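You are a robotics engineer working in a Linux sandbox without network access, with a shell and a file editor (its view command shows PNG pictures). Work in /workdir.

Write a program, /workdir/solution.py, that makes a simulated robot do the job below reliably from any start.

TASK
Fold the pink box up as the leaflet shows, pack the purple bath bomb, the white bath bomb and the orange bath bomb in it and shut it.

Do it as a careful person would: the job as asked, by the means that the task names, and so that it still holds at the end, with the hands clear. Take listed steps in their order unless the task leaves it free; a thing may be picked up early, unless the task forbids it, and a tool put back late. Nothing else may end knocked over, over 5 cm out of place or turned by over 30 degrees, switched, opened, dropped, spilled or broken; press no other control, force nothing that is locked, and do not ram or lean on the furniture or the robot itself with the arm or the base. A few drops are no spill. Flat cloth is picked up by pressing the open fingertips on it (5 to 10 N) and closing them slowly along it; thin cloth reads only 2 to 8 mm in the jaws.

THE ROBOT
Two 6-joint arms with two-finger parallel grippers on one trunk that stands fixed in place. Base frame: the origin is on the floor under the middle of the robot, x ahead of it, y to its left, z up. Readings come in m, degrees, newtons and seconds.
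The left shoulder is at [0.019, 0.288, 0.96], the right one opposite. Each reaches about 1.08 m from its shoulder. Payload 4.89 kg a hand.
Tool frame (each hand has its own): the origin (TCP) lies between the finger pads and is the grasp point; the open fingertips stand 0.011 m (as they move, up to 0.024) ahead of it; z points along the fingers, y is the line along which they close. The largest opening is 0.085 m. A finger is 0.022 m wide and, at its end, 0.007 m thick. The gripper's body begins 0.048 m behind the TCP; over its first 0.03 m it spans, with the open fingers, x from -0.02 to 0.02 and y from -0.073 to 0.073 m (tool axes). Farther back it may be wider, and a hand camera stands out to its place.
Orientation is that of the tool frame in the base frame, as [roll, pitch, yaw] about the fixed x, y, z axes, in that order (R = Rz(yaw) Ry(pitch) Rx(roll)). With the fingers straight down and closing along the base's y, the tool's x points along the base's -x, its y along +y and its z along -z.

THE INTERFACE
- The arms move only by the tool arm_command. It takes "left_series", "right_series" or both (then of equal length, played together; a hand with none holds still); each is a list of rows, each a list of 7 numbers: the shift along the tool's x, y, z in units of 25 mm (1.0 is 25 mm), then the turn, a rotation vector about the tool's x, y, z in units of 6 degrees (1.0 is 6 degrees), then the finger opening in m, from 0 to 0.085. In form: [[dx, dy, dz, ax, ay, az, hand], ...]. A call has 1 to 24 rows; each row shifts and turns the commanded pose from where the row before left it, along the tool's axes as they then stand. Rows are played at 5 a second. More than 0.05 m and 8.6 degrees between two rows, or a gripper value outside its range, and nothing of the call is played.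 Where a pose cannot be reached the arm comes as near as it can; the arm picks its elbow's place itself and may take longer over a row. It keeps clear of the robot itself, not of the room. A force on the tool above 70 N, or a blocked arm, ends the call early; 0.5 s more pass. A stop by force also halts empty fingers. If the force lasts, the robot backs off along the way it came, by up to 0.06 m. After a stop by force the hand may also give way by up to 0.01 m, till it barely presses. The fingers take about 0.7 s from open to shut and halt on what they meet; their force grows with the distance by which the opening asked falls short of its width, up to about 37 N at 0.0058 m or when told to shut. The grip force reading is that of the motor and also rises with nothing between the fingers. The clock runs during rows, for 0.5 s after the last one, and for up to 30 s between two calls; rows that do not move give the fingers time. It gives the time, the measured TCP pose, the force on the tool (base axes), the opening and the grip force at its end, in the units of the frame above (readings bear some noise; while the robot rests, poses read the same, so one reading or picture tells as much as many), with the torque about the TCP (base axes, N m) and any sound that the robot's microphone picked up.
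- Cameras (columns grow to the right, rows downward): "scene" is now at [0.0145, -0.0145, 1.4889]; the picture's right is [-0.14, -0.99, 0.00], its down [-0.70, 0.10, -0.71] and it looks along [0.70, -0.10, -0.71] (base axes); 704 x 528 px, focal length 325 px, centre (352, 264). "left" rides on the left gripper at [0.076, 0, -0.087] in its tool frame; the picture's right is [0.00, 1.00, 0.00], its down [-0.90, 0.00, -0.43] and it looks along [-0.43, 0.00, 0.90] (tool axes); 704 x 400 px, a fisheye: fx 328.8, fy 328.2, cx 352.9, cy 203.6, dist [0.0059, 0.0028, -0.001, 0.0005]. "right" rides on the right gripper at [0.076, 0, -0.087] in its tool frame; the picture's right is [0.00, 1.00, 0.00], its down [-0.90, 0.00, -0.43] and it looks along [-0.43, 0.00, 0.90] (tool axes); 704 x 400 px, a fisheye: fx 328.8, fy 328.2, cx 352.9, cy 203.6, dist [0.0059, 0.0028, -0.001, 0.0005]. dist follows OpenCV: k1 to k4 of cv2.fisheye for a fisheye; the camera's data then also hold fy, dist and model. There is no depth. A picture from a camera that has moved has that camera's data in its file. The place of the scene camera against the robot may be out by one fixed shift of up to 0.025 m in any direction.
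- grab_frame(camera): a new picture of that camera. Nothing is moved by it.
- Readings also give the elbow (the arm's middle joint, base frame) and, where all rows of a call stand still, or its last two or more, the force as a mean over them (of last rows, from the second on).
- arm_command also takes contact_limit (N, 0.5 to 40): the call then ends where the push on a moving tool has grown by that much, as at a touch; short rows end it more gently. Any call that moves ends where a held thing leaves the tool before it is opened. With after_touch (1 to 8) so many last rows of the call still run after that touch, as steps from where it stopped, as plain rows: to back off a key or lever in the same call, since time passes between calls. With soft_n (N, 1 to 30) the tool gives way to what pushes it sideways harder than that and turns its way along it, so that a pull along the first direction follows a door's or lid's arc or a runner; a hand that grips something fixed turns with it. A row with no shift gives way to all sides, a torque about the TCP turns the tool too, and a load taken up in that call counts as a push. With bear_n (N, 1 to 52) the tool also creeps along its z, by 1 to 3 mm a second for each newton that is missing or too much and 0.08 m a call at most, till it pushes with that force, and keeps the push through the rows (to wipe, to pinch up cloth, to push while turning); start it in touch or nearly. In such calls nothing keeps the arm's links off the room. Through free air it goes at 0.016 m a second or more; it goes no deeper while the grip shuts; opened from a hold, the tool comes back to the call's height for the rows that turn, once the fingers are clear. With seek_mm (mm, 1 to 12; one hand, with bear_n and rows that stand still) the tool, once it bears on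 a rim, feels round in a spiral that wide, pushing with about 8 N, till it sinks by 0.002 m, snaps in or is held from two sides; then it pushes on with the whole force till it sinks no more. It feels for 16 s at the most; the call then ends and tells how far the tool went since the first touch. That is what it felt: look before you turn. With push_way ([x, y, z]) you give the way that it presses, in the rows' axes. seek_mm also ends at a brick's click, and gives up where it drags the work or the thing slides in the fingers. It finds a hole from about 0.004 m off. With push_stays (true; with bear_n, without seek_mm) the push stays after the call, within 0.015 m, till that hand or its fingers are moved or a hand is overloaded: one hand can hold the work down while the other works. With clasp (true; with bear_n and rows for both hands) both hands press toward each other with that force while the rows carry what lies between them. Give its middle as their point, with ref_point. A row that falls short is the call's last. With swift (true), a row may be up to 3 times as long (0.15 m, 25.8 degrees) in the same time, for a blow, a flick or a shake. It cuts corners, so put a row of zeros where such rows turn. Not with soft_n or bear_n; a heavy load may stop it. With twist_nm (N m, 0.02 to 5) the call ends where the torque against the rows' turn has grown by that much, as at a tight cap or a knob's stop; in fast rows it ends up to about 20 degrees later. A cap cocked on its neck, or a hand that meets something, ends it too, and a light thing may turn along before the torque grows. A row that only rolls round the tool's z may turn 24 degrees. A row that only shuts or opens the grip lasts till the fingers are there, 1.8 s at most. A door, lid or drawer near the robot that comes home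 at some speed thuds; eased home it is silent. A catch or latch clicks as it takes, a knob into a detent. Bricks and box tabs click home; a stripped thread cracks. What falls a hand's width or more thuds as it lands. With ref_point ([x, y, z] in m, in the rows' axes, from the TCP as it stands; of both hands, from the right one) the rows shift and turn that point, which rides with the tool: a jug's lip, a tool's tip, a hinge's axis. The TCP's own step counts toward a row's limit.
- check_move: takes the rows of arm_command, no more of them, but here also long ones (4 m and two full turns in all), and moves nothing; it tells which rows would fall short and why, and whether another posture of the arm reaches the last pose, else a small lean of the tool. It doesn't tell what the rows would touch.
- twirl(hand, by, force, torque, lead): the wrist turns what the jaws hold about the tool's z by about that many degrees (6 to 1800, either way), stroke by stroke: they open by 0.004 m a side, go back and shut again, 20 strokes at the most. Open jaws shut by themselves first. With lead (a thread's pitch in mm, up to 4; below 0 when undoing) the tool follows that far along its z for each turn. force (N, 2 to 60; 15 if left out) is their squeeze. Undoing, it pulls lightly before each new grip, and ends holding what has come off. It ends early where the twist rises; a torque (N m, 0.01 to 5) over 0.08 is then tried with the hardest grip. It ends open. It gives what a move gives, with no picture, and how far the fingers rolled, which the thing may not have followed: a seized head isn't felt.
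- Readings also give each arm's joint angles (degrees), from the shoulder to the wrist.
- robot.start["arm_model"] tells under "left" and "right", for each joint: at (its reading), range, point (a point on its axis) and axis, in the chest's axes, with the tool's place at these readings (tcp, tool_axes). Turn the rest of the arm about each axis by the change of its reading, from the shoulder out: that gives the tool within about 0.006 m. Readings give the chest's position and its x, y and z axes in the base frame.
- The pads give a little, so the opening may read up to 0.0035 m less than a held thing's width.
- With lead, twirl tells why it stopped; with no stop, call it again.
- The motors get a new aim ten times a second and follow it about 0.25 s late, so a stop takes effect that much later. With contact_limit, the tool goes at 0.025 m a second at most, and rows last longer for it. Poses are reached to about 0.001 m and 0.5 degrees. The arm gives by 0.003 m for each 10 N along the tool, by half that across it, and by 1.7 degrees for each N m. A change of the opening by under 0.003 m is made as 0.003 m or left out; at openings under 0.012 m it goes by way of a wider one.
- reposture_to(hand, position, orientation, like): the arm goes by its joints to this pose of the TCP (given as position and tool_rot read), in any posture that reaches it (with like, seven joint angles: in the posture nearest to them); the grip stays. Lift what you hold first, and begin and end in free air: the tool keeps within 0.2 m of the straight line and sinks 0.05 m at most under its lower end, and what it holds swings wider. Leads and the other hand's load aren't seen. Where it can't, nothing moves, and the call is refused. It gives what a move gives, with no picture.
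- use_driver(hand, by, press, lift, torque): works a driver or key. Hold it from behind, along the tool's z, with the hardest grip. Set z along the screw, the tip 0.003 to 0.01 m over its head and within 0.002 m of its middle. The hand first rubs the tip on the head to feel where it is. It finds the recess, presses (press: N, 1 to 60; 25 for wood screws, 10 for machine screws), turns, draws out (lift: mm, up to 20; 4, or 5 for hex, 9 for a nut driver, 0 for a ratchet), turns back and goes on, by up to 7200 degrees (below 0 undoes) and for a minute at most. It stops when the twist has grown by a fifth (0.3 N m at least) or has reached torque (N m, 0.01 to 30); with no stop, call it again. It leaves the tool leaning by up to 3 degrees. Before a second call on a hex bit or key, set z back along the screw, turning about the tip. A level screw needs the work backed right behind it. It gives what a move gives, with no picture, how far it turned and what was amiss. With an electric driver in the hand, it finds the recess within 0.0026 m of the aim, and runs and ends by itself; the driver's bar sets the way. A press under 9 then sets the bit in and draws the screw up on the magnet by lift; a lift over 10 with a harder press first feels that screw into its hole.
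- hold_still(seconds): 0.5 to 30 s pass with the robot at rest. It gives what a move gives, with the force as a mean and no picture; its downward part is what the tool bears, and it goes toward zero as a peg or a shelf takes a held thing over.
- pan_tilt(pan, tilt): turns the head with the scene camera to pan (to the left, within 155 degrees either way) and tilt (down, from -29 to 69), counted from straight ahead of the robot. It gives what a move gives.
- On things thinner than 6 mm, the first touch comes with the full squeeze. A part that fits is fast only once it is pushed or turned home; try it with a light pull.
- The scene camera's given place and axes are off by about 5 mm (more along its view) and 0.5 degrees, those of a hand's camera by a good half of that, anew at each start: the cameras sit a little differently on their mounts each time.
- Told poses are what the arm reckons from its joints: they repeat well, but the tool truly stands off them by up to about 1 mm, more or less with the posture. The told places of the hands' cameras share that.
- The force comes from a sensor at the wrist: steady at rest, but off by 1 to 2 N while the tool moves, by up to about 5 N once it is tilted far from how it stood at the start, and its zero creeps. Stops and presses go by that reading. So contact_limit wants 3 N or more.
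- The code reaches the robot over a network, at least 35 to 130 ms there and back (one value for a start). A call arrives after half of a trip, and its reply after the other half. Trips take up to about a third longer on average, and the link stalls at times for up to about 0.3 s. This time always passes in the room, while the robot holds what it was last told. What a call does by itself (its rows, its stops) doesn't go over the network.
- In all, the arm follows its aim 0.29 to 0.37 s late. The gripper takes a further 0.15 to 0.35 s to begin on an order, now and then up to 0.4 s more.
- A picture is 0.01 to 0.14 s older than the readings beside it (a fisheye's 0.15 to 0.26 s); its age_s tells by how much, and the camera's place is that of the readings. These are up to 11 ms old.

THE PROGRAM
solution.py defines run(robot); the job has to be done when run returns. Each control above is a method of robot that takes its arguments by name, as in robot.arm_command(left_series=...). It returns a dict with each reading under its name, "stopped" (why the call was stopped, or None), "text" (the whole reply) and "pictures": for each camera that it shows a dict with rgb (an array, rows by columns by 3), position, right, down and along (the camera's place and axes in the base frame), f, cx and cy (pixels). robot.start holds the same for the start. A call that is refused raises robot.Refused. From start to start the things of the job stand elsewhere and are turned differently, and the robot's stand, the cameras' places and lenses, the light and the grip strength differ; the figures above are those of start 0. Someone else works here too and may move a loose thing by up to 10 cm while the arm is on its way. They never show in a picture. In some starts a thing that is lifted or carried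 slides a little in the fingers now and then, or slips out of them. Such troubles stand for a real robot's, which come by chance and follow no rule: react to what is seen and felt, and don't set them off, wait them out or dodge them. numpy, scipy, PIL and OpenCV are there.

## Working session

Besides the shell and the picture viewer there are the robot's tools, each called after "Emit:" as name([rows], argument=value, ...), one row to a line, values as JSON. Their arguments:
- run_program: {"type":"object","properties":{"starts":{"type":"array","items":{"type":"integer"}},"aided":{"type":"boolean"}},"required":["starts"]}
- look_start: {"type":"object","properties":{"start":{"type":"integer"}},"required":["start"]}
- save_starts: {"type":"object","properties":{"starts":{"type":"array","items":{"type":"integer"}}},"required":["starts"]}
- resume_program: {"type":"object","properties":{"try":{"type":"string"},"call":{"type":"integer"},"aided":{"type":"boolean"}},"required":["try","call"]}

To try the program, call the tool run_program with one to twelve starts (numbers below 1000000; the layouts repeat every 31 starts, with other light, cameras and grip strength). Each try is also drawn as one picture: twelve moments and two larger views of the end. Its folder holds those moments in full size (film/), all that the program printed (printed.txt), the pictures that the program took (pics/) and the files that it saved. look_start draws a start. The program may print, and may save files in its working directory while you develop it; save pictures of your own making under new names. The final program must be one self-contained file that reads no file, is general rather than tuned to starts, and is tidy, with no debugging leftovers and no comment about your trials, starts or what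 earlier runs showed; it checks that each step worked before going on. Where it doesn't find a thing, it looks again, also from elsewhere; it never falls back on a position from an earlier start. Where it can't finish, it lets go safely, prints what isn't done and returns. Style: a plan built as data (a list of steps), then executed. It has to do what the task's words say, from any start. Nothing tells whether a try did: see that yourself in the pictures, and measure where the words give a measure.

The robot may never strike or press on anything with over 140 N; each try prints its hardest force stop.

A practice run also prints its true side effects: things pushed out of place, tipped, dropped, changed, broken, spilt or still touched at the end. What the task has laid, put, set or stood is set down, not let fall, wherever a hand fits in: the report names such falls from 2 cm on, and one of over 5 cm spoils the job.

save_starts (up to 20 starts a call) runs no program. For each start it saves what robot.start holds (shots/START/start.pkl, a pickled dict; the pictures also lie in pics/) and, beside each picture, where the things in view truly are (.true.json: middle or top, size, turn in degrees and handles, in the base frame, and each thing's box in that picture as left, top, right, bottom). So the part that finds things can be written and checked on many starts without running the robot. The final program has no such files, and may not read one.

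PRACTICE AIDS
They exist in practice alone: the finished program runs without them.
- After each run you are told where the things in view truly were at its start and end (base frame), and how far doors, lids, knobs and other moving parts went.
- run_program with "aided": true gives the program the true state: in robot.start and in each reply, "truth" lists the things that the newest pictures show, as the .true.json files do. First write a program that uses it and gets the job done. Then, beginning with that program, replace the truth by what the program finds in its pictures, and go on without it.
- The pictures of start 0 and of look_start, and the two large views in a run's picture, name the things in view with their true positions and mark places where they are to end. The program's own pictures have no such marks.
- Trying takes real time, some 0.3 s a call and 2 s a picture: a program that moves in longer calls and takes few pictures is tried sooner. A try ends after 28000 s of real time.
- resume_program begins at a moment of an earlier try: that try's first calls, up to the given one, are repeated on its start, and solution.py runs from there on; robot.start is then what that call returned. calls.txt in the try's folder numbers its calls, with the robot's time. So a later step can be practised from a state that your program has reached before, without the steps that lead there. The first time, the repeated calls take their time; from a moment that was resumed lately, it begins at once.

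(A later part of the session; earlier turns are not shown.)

View /workdir/v/o.png

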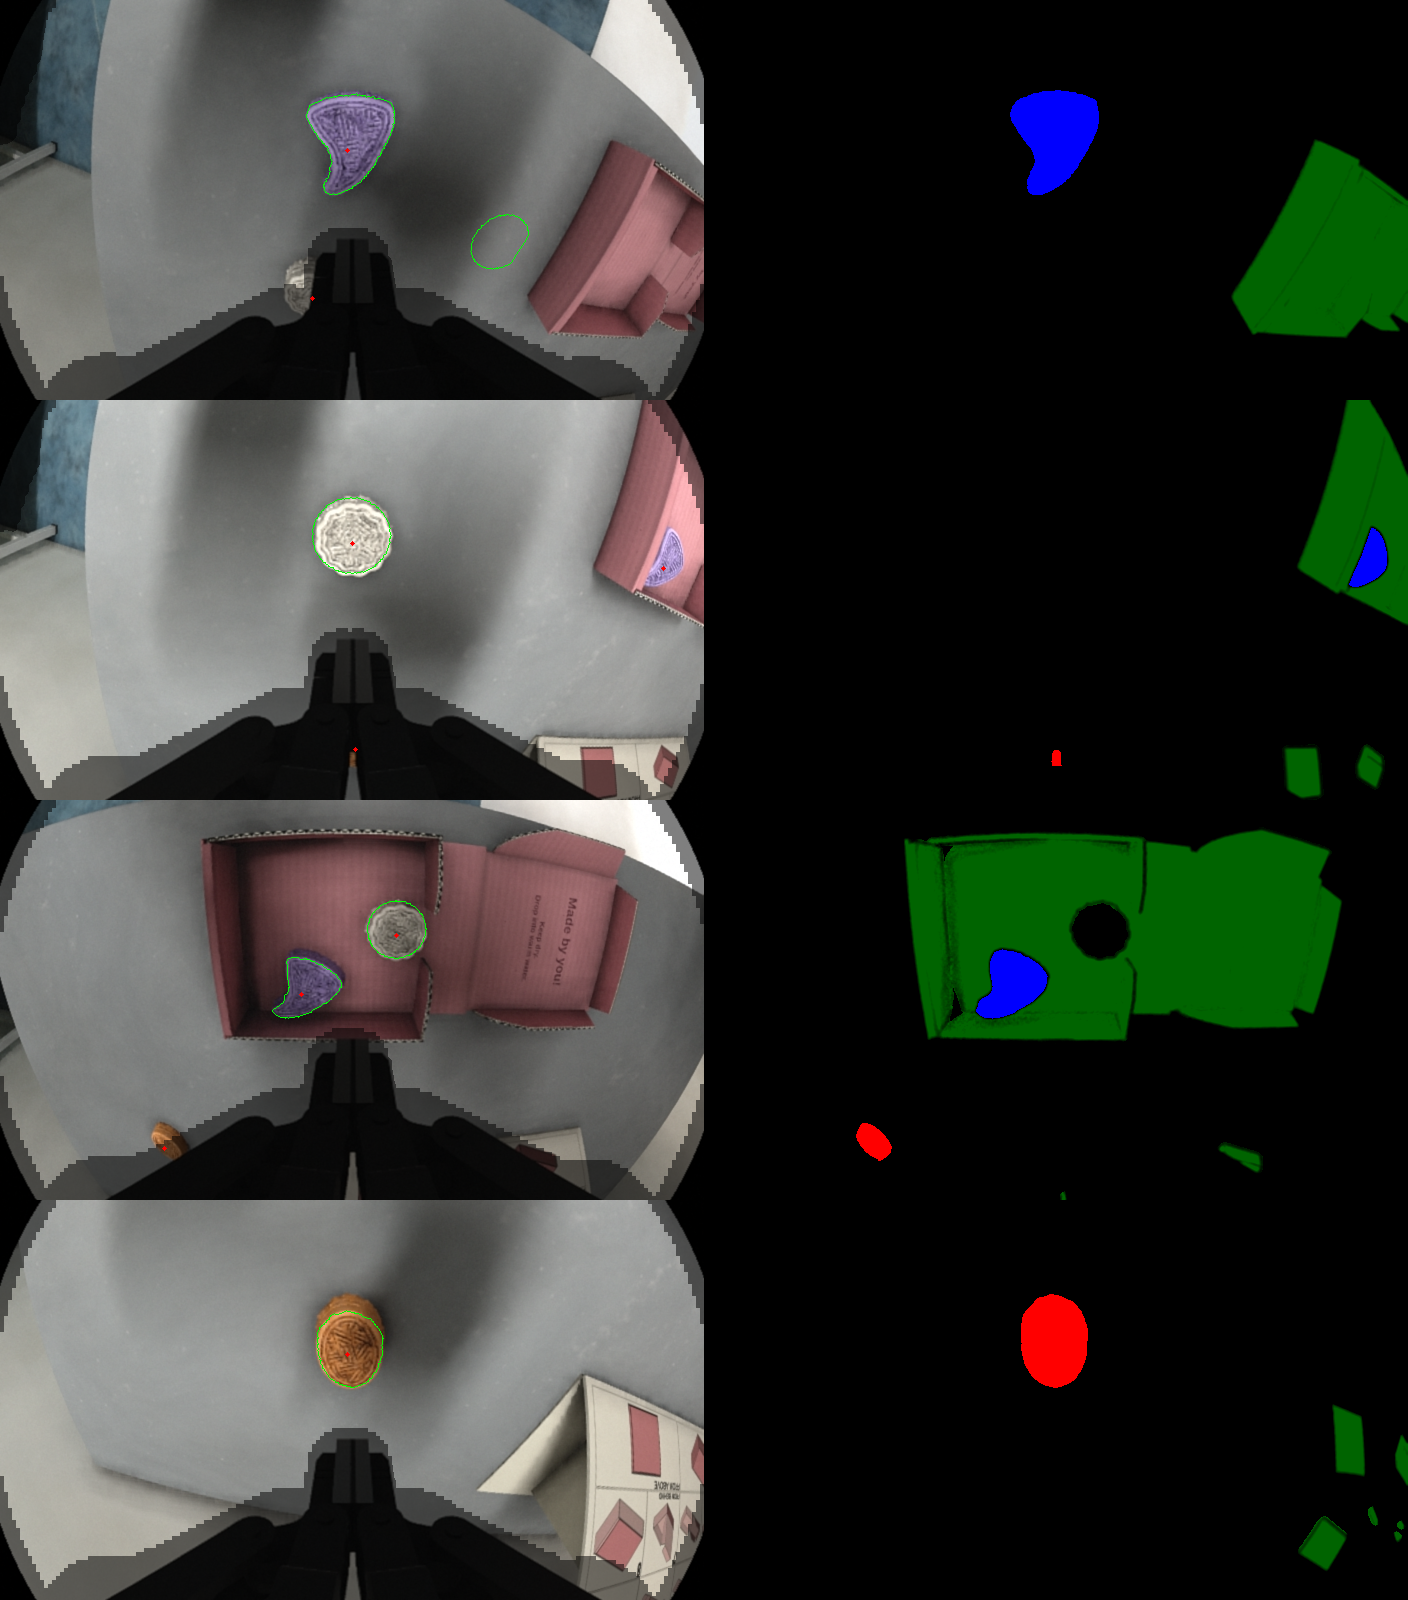

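```bash
cd /workdir; ls; ls runs | tail -5; wc -l src/*
```

```text
build
dev
lg
lg2
mk
pics
runs
shots
solution.py
src
start0
v
043_start5
044_start5
045_start5
046_start5
047_start5
  218 src/a_core.py
   54 src/b_box.py
  404 src/c_picture.py
  173 src/d_strokes.py
  203 src/e_places.py
  500 src/f_job.py
   51 src/g_plan.py
  137 src/z_dev.py
 1740 total
```

```bash
cd /workdir; cat src/f_job.py
```

```text
# ------------------------------------------------------------------------------------- the job

COLOURS = ("purple", "white", "orange")
CAMERA_SPREADS = {"scene": [0.015] * 3 + [0.5] * 3 + [0.01], **dict.fromkeys(HANDS, [0.003] * 3 + [0.3] * 3 + [0.01])}
LOCKED = {"front wall": 89.5, "wall top": 80.0, "inner wall": 99.0}
FITS = 0.03                         # the misfit up to which a picture agrees with the model


class Job:
    def __init__(self, robot):
        self.robot, self.arms, self.stages = robot, Arms(robot), stages()
        self.state = dict.fromkeys([*PLACE, *PANELS, *(key for camera in CAMERA_SPREADS for key in mount(camera))], 0.0)
        self.rest_height = max(self.arms.tip(hand)[2] for hand in HANDS) + 0.04
        self.table, self.held, self.carrying = None, None, False
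        self.bombs, self.packed, self.deeper = {}, [], dict.fromkeys(PANELS, 0.0)

    @property
    def box(self):
        return frame_of(self.state)

    def adopt(self, state):
        """Takes over a new state of the box; what is packed goes along with it."""
        old, self.state = self.box, state
        for colour in self.packed:
            self.bombs[colour] = Bomb(*(self.box.point(old.local(points)) for points in self.bombs[colour][:2]), True)

    # ---- moving

    def move(self, hand, ways, step=0.04, **options):
        return self.arms.move(hand, [self.box.way(way) for way in ways], step, **options)

    def clear_height(self):
        """A height of the fingertips that clears the box as it now stands."""
        tops = [((RIMS[name][0] @ axes.T + origin)[:, 2]).max() for name, (axes, origin) in panel_poses(self.state).items()]
        return self.state["z"] + max(CLEAR, max(tops) + 0.025)

    def travel(self, hand, way):
        self.arms.travel({hand: self.box.way(way)}, self.clear_height())

    def park(self, *hands):
        rests = {hand: (np.array([0.56, 0.36 * SIDE[hand], self.rest_height]), DOWN, 0.0) for hand in hands}
        away = {hand: way for hand, way in rests.items() if np.linalg.norm(self.arms.way(hand)[0] - way[0]) > 0.02}
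        if away:
            self.arms.travel(away, self.clear_height())

    def press(self, ways, force):
        """Presses the shut fingertips of one or both hands down at these ways of the base frame."""
        arms = self.arms

        def raised(height):
            return {hand: (tip + Z * height, tool, gap) for hand, (tip, tool, gap) in ways.items()}

        arms.travel(raised(self.state["z"] + 0.07 - min(tip[2] for tip, _, _ in ways.values()) + 0.005), self.clear_height())
        if arms.play({hand: [way] for hand, way in raised(0.005).items()}, contact_limit=8):
            raise Trouble("something is under the fingers")
        idle = {hand: arms.force(hand) for hand in ways}
        arms.play({hand: [way] for hand, way in raised(-force * GIVE).items()}, 0.005)
        eased = {}
        for hand in ways:
            tip, tool, gap = arms.way(hand)
            felt = arms.force(hand) - idle[hand]
            eased[hand] = [(tip + np.clip((felt - force * Z) * (0.0003, 0.0003, GIVE), -0.006, 0.006), tool, gap)]
        arms.play(eased, 0.005)
        if any((arms.force(hand) - idle[hand])[2] < 0.5 * force for hand in ways):
            raise Trouble("the fingers found nothing to press on")

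    def release(self):
        """Takes the holding hand off the box."""
        if self.held:
            hand, self.held = self.held.hand, None
            self.arms.shift(hand, Z * 0.03, 0.015)

    def hold(self, hold):
        """Has one hand hold the box down, and makes sure that it does so at the right spot."""
        if self.held is hold and np.linalg.norm(self.box.point(hold.way[0]) - self.arms.tip(hold.hand)) < 0.012:
            return
        if self.held:
            self.park(OTHER[self.held.hand])
        self.release()
        self.park(OTHER[hold.hand])
        before = self.box
        self.press({hold.hand: self.box.way(hold.way)}, hold.force)
        self.held = hold
        self.look()
        if before.distance(self.box) > 0.012:
            raise Trouble("the box has moved")

    def withdraw(self):
        """Sets down what is carried and takes both hands clear, the working hand first."""
        if self.carrying:
            self.set_down()
        hands = (OTHER[self.held.hand], self.held.hand) if self.held else HANDS
        self.held = None
        for hand in hands:
            self.park(hand)

    # ---- looking

    def picture(self, camera):
        reply = self.robot.grab_frame(camera=camera)
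        spheres = np.vstack([arm_spheres(self.robot.start["arm_model"][hand], self.arms.last, hand) for hand in HANDS])
        return Picture(camera, reply["pictures"][camera], np.array([self.state[key] for key in mount(camera)]), spheres)

    def view(self, hand, target, azimuth, distance, gap=0.0):
        way = gaze(hand, target, azimuth, distance, gap)
        self.arms.play({hand: self.arms.route(hand, way, self.clear_height()) + [way] * 2}, 0.045)
        self.arms.sync(hand)
        return self.picture(hand)

    def see_box(self, picture, shapes=({},), loose=False):
        """Fits the box to a picture, in the best of these shapes. Tells whether it fits."""
        hidden = [(*bomb.middle + Z * 0.011, 0.042) for bomb in self.bombs.values()]
        picture = picture.without(hidden + [(*self.arms.tip("right"), 0.045)] * self.carrying)
        state = fit([picture], self.state, dict(x=0.1, y=0.1, yaw=15), (8,) * 10) if loose else self.state
        state = fit([picture], best_shape(picture, state, shapes), dict(x=0.01, y=0.01, yaw=2), (4, 4, 4))
        state = best_shape(picture, state, shapes)
        spreads = {name: 10 if name in shapes[0] else 2 for name in PANELS if abs(state[name]) > 5}
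        state = fit([picture], state, dict(spreads, x=0.01, y=0.01, yaw=2), (2, 2, 1, 1))
        if misfit(picture, state) > FITS:
            return False
        self.adopt(state)
        return True

    def look(self, shapes=({},), hand="right", y=0.02):
        """Measures where the box stands and which of these shapes it has, with the hand that does not hold it."""
        if self.held:
            hand, y = OTHER[self.held.hand], self.held.view
        for turn, distance in ((0, 0.29), (0, 0.31), (-30 * SIDE[hand], 0.33)):
            picture = self.view(hand, self.box.point((0, y, 0.01)), self.box.yaw + turn, distance)
            if self.see_box(picture, shapes) or self.see_box(picture, shapes, loose=True):
                return picture
        raise Trouble("the box does not look as it should")

    def overview(self):
        """With the hands parked, finds the box and the loose bath bombs again in the head's picture."""
        picture = self.picture("scene")
        rough = fit([picture], self.state, dict(x=0.1, y=0.1, yaw=15), (8,) * 6 + (4, 4, 4, 2, 2))
        if frame_of(rough).distance(self.box) > 0.01 and misfit(picture, rough) < misfit(picture, self.state):
            self.adopt(rough)
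        for colour in COLOURS:
            bomb = see_bomb(picture, colour, self.box.origin, 0.65, self.table.holds)
            if bomb and colour not in self.packed:
                self.bombs[colour] = bomb

    def feel_height(self):
        """Measures the height of the table by a touch of the left hand on the blank."""
        point = self.box.point((0, 0.04, CARD))
        tip, tool, gap = resting(point, reaching("left", point))
        self.arms.travel({"left": (tip + Z * 0.03, tool, gap)}, self.clear_height())
        if not self.arms.shift("left", Z * -0.06, contact_limit=5):
            raise Trouble("the fingers did not meet the blank")
        self.arms.shift("left", Z * -0.003)
        self.state["z"] += self.arms.tip("left")[2] - tip[2]

    def survey(self):
        """Finds the blank, measures the cameras against it, then finds the table and the bath bombs."""
        self.park(*HANDS)
        pan, tilt = self.robot.start["head pan, tilt"]
        for aside, down in ((25, 0), (-25, 0), (0, 15), (0, -15), (0, 0)):
            found = find_blank(self.picture("scene"), self.state)
            if found:
                break
            self.arms.last = self.robot.pan_tilt(pan=pan + aside, tilt=min(tilt + down, 69))
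        else:
            raise Trouble("no flat pink blank is in sight")
        self.state, pictures = found, []
        for hand, spots in (("left", (0.1, 0.22, 0.0)), ("right", (0.0, -0.12, -0.04))):
            for y, turn, distance in zip(spots, (0, 75, -75), (0.36, 0.27, 0.3)):
                target = self.box.point((0, y, 0))
                pictures.append(self.view(hand, target, bearing(target - SHOULDER[hand]) + turn * SIDE[hand], distance))
                if len(pictures) == 1:
                    self.state = fit(pictures, self.state, dict(x=0.1, y=0.1, z=0.03, yaw=15), (8,) * 6 + (4, 4, 2))
            if hand == "left":
                self.feel_height()
            self.park(hand)
        pictures.append(self.picture("scene"))
        spreads = dict(x=0.02, y=0.02, yaw=3)
        for camera, spread in CAMERA_SPREADS.items():
            spreads.update(zip(mount(camera), spread))
        told = {key: value if key in PLACE else 0.0 for key, value in self.state.items()}
        state = fit(pictures, self.state, spreads, (8, 4, 4, 2, 2, 1, 1, 1), told)
        if max(misfit(picture, state) for picture in pictures) > FITS / 3:
            raise Trouble("the pictures of the blank do not agree")
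        self.state = state
        pictures[-1].offset = np.array([state[key] for key in mount("scene")])
        self.table = Table(pictures[-1], self.box)
        self.overview()

    # ---- placing the box

    def place(self, name):
        """Sees to it that the box stands where the hands reach all that this stage needs."""
        works = list(self.stages.values())[list(self.stages).index(name):]
        loose = [colour for colour in self.bombs if colour not in self.packed]

        def spare(place):
            return margins(works[0], self.table, place.origin[None], place.yaw)[0]

        def depth(colour, place):
            return crowding(works[0], self.state, place.origin[None], place.yaw, self.bombs[colour].middle[None]).max()

        goal = self.box
        if spare(goal) < (0.0 if self.held else 0.008) or any(depth(colour, goal) > 0.012 for colour in loose):
            goal = best_place(works, self.table, self.box, self.state, [self.bombs[colour] for colour in loose])
        for colour in loose:
            if depth(colour, goal) > 0.012:
                self.withdraw()
                self.set_aside(colour, goal)
        lead = 1.0   # the box slips under the fingers, so they have to go farther than it
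        for _ in range(5):
            start = self.box
            if goal.distance(start) < 0.012:
                return
            self.withdraw()
            self.slide(start.toward(goal, lead))
            lead = min(1.5, lead * start.distance(goal) / max(start.distance(self.box), 0.001))
        raise Trouble("the box does not slide along")

    def slide(self, goal):
        """Slides the box to its goal under the fingertips of both hands."""
        front = (0, -0.083, WALL_TOP - 0.002) if self.state["front wall"] > 70 else (-0.02, -0.112, CARD)
        start, ways = self.box, {}
        for hand, point in (("left", (-0.01, 0.19, CARD)), ("right", front)):
            ways[hand] = resting(start.point(point), reaching(hand, start.point(point)))
        self.press(ways, 10)
        count = int(start.distance(goal) / 0.025) + 2
        for hand in HANDS:
            tip, tool, gap = self.arms.way(hand)
            way = start.local(tip), start.axes.T @ tool, gap
            ways[hand] = [start.toward(goal, share).way(way) for share in np.linspace(0, 1, count + 1)[1:]]
        self.arms.play(ways)
        self.adopt({**self.state, **dict(zip(PLACE, (*goal.origin, goal.yaw)))})
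        self.arms.play({hand: [(series[-1][0] + Z * 0.02, *series[-1][1:])] for hand, series in ways.items()}, 0.01)
        self.park("right")
        self.look(hand="left", y=0.08)

    # ---- folding

    def prise(self, crease):
        """Pushes a fingertip on the free edge of a flat panel and carries that edge up. Tells whether it came."""
        hand, beside = crease.hand, crease.length + 0.006
        self.travel(hand, crease.at(beside, CLEAR))
        self.move(hand, [crease.at(beside, 0.02), crease.at(beside, 0.004)])
        idle, out = self.arms.force(hand), self.box.axes @ crease.out
        outward = out @ heading(bearing(self.arms.tip(hand) - SHOULDER[hand]))
        depth, radius = 0.0012 + 0.00012 * crease.push * max(outward, 0), crease.length - 0.0004 * crease.push
        self.move(hand, [crease.at(beside - 0.001, -0.001), crease.at(radius, -depth)], 0.003)
        for _ in range(3):
            missing = crease.push - (self.arms.force(hand) - idle) @ out
            if missing < 2:
                break
            radius -= min(0.006, missing * 0.00055)
            self.move(hand, [crease.at(radius, -depth)], 0.003)
        self.move(hand, crease.prise(radius, depth))
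        return np.linalg.norm(self.arms.force(hand) - idle) > 4

    def fold(self, name, stage_name, peak, least):
        """Bends a panel over to `peak`, from where it has to spring back no farther than to `least`."""
        crease, peak = CREASES[name], min(peak + self.deeper[name], 175)
        self.place(stage_name)
        self.hold(crease.hold)
        if self.state[name] < 20:
            if not self.prise(crease):
                self.look(swing(name, 60))
                raise Retry(f"the {name} slipped off the finger")
            self.move(crease.hand, crease.back_off(), 0.02)
        else:
            self.travel(crease.hand, crease.at(crease.length + 0.008, CLEAR))
        self.move(crease.hand, crease.bend(peak))
        if peak > 125:
            self.arms.wait(10)
        self.move(crease.hand, crease.unbend(peak), 0.02)
        self.state[name] = least + 3.0
        self.state.update({ear: -14.0 for ear in EARS if PANELS[ear].parent == name})
        self.look(swing(name, 125))
        if self.state[name] < least:
            self.deeper[name] += (least + 2 - self.state[name]) / 0.6 if self.state[name] > 20 else 0
            raise Retry(f"the {name} stands at only {self.state[name]:.0f} degrees")

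    def fold_ear(self, name):
        self.place("tray")
        self.hold(HOLD_FLOOR if "back" in name else HOLD_INNER_WALL)
        hover, sweep, squeeze, leave = ear_stroke(name, 0.02 - self.deeper[name])
        self.travel("left", hover[0])
        self.move("left", sweep[:1])
        self.move("left", sweep[1:], 0.008)
        self.move("left", squeeze + leave, 0.015)
        self.state[name] = 85.0
        self.look(swing(name, 125))
        if self.state[name] < 76:
            self.deeper[name] = min(self.deeper[name] + 0.003, 0.009) if self.state[name] > 50 else self.deeper[name]
            raise Retry(f"the {name} stands at only {self.state[name]:.0f} degrees")

    def prise_open(self, name, stage_name, least):
        """Leaves a panel standing off the table, so that a finger fits under it."""
        crease = CREASES[name]
        self.place(stage_name)
        self.hold(crease.hold)
        self.prise(crease)
        self.move(crease.hand, crease.back_off()[:1], 0.02)
        self.state[name] = least + 8.0
        self.look(swing(name, 60))
        if self.state[name] < least:
            raise Retry(f"the {name} did not come up")

    def lock_front(self):
        """Raises the front wall and rolls the inner wall over the ears till its tabs click into the floor."""
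        self.place("tray")
        self.hold(HOLD_TRAY)
        under, over, home = front_stroke(self.state["front wall"] > 20)
        self.travel("right", under[0])
        self.move("right", under[1:], 0.012)
        self.move("right", over, 0.008)
        self.arms.sounds = ""
        self.move("right", home[:3], 0.003)
        self.move("right", home[3:], 0.003)
        for y, z in ((-0.083, -0.002), (-0.084, -0.007), (-0.088, -0.01)):
            if self.arms.sounds.count("click") < 2:
                self.move("right", [front_jaws(y, z)] * 3, 0.003)
        self.move("right", [front_jaws(-0.072, 0.028), front_jaws(-0.05, 0.04)], 0.008)
        self.state.update(LOCKED)
        self.state.update({name: 89.0 for name in PANELS if "side" in name or "front ear" in name})
        self.look([LOCKED] + [{"front wall": angle, "wall top": 30, "inner wall": 72} for angle in range(40, 80, 5)])
        if self.state["front wall"] < 84:
            raise Retry("the front wall did not lock")

    def shut(self):
        """Raises the back wall and the lid, leads the wings and the flap into the box and presses the lid home."""
        self.place("lid")
        self.hold(HOLD_WALL)
        under, up, tuck, enter, free = lid_stroke()
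        self.travel("left", under[0])
        self.move("left", under[1:])
        self.move("left", up + tuck, 0.015)
        self.move("left", enter, 0.008)
        self.move("left", free, 0.01)
        self.state.update({"back wall": 90.0, "lid": 75.0})
        self.release()
        self.arms.shift("right", self.box.axes @ (0, -0.12, 0.03), 0.02)
        self.move("left", [on_lid(90, lid, 0.135, 0) for lid in (82, 88, 92, 94)], 0.005)
        self.arms.wait(10)
        self.move("left", [on_lid(90, 85, 0.135, 0)], 0.005)
        self.state.update({"lid": 90.0, "near wing": 86.0, "far wing": 90.0, "flap": 95.0})
        self.park("right")
        self.look(swing("lid", 96), "left", 0.03)
        if self.state["lid"] < 86:
            raise Retry("the lid does not stay shut")

    # ---- packing

    def find(self, colour):
        """Looks at a bath bomb from close above, and for it from farther off if it is not there."""
        for attempt in range(5):
            if colour in self.bombs:
                near = self.bombs[colour].middle
                out = bearing(near - SHOULDER["right"])
                picture = self.view("right", near, out + 40 * (attempt // 2) * (-1) ** attempt, 0.23)
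                if colour in self.see_bombs(picture):
                    if self.bombs[colour].whole and np.linalg.norm(self.bombs[colour].middle - near) < 0.04:
                        return self.bombs[colour]
                    continue
            self.park(*HANDS)
            self.overview()
            if colour not in self.bombs:
                picture = self.view("right", self.box.point((0.05, -0.15 - 0.08 * attempt, 0)), self.box.yaw, 0.4)
                bomb = see_bomb(picture, colour, self.box.origin, 0.65, self.table.holds)
                self.bombs.update({colour: bomb} if bomb else {})
        raise Trouble(f"the {colour} bath bomb is not to be found")

    def see_bombs(self, picture):
        """Takes over the bath bombs that a hand's picture shows near where they were. Gives their colours."""
        seen = []
        for colour, known in self.bombs.items():
            near = np.array([*known.middle[:2], self.state["z"] + CARD * in_tray(self.box, known.middle)])
            steep = unit(picture.pose()[0] - near)[2] > 0.6
            if steep and picture.sample(picture.open_view, known.outline[None]).min() > 0.5:
                bomb = see_bomb(picture, colour, near, 0.14, self.table.holds)
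                if bomb and (bomb.whole or np.linalg.norm(bomb.middle - near) > 0.04):
                    self.bombs[colour] = bomb
                    seen.append(colour)
        return seen

    def relief(self, but, margin):
        return Relief(self.state, [bomb for colour, bomb in self.bombs.items() if colour != but], margin)

    def grip_for(self, colour, leans, most_slant):
        for margin in (0.005, 0.002):
            grip = choose_grip(self.bombs[colour], self.table, self.relief(colour, margin), leans, most_slant)
            if grip:
                return grip
        return None

    def pick(self, colour, grip):
        arms, way = self.arms, grip_way(grip, grip.width + JAW_PLAY)
        arms.travel({"right": (way[0] + Z * 0.03, *way[1:])}, self.clear_height() - 0.015)
        if arms.move("right", [way], contact_limit=5):
            raise Trouble(f"the fingers met something over the {colour} bath bomb")
        arms.move("right", [grip_way(grip, 0.0)] * 5)
        self.carrying = arms.gap("right") > 0.6 * grip.width
        if not self.carrying:
            raise Trouble(f"the fingers missed the {colour} bath bomb")

    def carry(self, colour, grip, goal):
        """Takes the gripped bath bomb to a spot over its goal, clear of all that lies between."""
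        tip, tool, gap = grip_way(goal, 0.0)
        path = np.linspace(self.arms.tip("right"), tip, 100)
        low = self.state["z"] + BOMB_HEIGHT + CARD
        heights = np.maximum(self.relief(colour, 0.06).at(path), low)
        legs = [(np.argmax(heights > low) - 1, low)] if heights[:20].max() <= low < heights.max() else []
        for end, height in legs + [(-1, heights.max())]:
            point = np.array([*path[end, :2], height + 0.014 + tip[2] - goal.middle[2]])
            self.arms.move("right", self.arms.route("right", (point, tool, gap), point[2]), 0.025)
            if self.arms.gap("right") < 0.6 * grip.width:
                raise Trouble(f"the {colour} bath bomb slipped out")

    def set_down(self):
        """Lowers what the right hand holds till it stands, lets go of it and lifts the hand."""
        arms, self.carrying = self.arms, False
        width = arms.gap("right")
        if width > 0.012:
            arms.shift("right", Z * (self.state["z"] - arms.way("right")[0][2] - 0.006), contact_limit=4)
            place, tool, _ = arms.aim["right"]
            gap = min(width + 0.009, OPEN)
            arms.move("right", [(place + tool[:, 2] * finger_reach(gap), tool, gap)] * 4)
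        arms.shift("right", Z * 0.03, 0.015)

    def set_aside(self, colour, box_goal):
        """Moves a bath bomb to a free spot within easy reach, out of the way of the box."""
        self.park("left")
        bomb = self.find(colour)
        grip = self.grip_for(colour, (0, 15, -15, 28, -30, -38, -45), 35)
        if not grip:
            raise Trouble(f"the fingers have no room round the {colour} bath bomb")
        spots = level_grid(self.box.origin, 0.6, 0.02).reshape(-1, 3)
        spots = spots[(self.table.inside(spots) > 0.07) & (self.table.room(spots) > 0.14)]
        spots = spots[wrist_state("right", spots, DOWN, 0.05)[0] > 0.05]
        for place in (self.box, box_goal):
            spots = spots[place.local(spots)[:, 1] < outline_points(self.state)[:, 1].min() - 0.11]
        others = [other.middle for name, other in self.bombs.items() if name != colour]
        spots = sorted(spots, key=lambda spot: np.linalg.norm(spot - bomb.middle)
                       + sum(10 * max(0.11 - np.linalg.norm(spot - other), 0) for other in others))
        turn = grip.azimuth - bearing(bomb.middle - SHOULDER["right"])
        goals = (grip._replace(middle=spot, azimuth=bearing(spot - SHOULDER["right"]) + turn) for spot in spots)
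        goal = choose_goal(bomb, grip, goals, self.table, self.relief(colour, 0.006))
        if not goal:
            raise Trouble(f"there is no free spot for the {colour} bath bomb")
        self.pick(colour, grip)
        self.carry(colour, grip, goal)
        self.bombs[colour] = carried(bomb, grip, goal)
        self.set_down()

    def slot(self, colour, grip, spot, turn):
        """The goal nearest to this spot and turn in the box at which the gripped bath bomb fits."""
        bomb, box = self.bombs[colour], self.box
        points = sorted(level_grid(Z * CARD, 0.06, 0.003).reshape(-1, 3), key=lambda p: np.linalg.norm(p[:2] - spot))
        for margin, beside in ((0.005, True), (0.003, True), (0.004, False)):
            relief = self.relief(colour, margin) if beside else Relief(self.state, [], margin)
            goals = (grip._replace(middle=box.point(point), azimuth=box.yaw + azimuth)
                     for azimuth in (turn, 90 - turn) for point in points)
            goal = choose_goal(bomb, grip, (goal for goal in goals if in_tray(box, carried(bomb, grip, goal).outline)),
                               self.table, relief)
            if goal:
                return goal
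        raise Trouble(f"the {colour} bath bomb finds no room in the box")

    def pack(self, colour, spot, turn):
        self.place("pack")
        if self.held:
            self.withdraw()
        self.park("left")
        bomb = self.find(colour)
        if not in_tray(self.box, bomb.outline, 0.005):
            grip = self.grip_for(colour, (0,), 20)
            if not grip:
                self.set_aside(colour, self.box)
                bomb = self.find(colour)
                grip = self.grip_for(colour, (0,), 35)
            if not grip:
                raise Trouble(f"the fingers have no room round the {colour} bath bomb")
            goal = self.slot(colour, grip, spot, turn)
            self.pick(colour, grip)
            for _ in range(3):
                self.carry(colour, grip, goal)
                before, picture = self.box, self.picture("right")
                if not (self.see_box(picture) or self.see_box(picture, loose=True)):
                    self.look()
                elif before.distance(self.box) < 0.004:
                    break
                goal = goal._replace(middle=self.box.point(before.local(goal.middle)),
                                     azimuth=goal.azimuth + self.box.yaw - before.yaw)
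            else:
                raise Trouble("the box does not stay in its place")
            self.bombs[colour] = carried(bomb, grip, goal)
            self.set_down()
            self.see_bombs(self.look())
            if not in_tray(self.box, self.bombs[colour].outline, 0.005):
                raise Retry(f"the {colour} bath bomb does not lie in the box")
        self.packed.append(colour)
```

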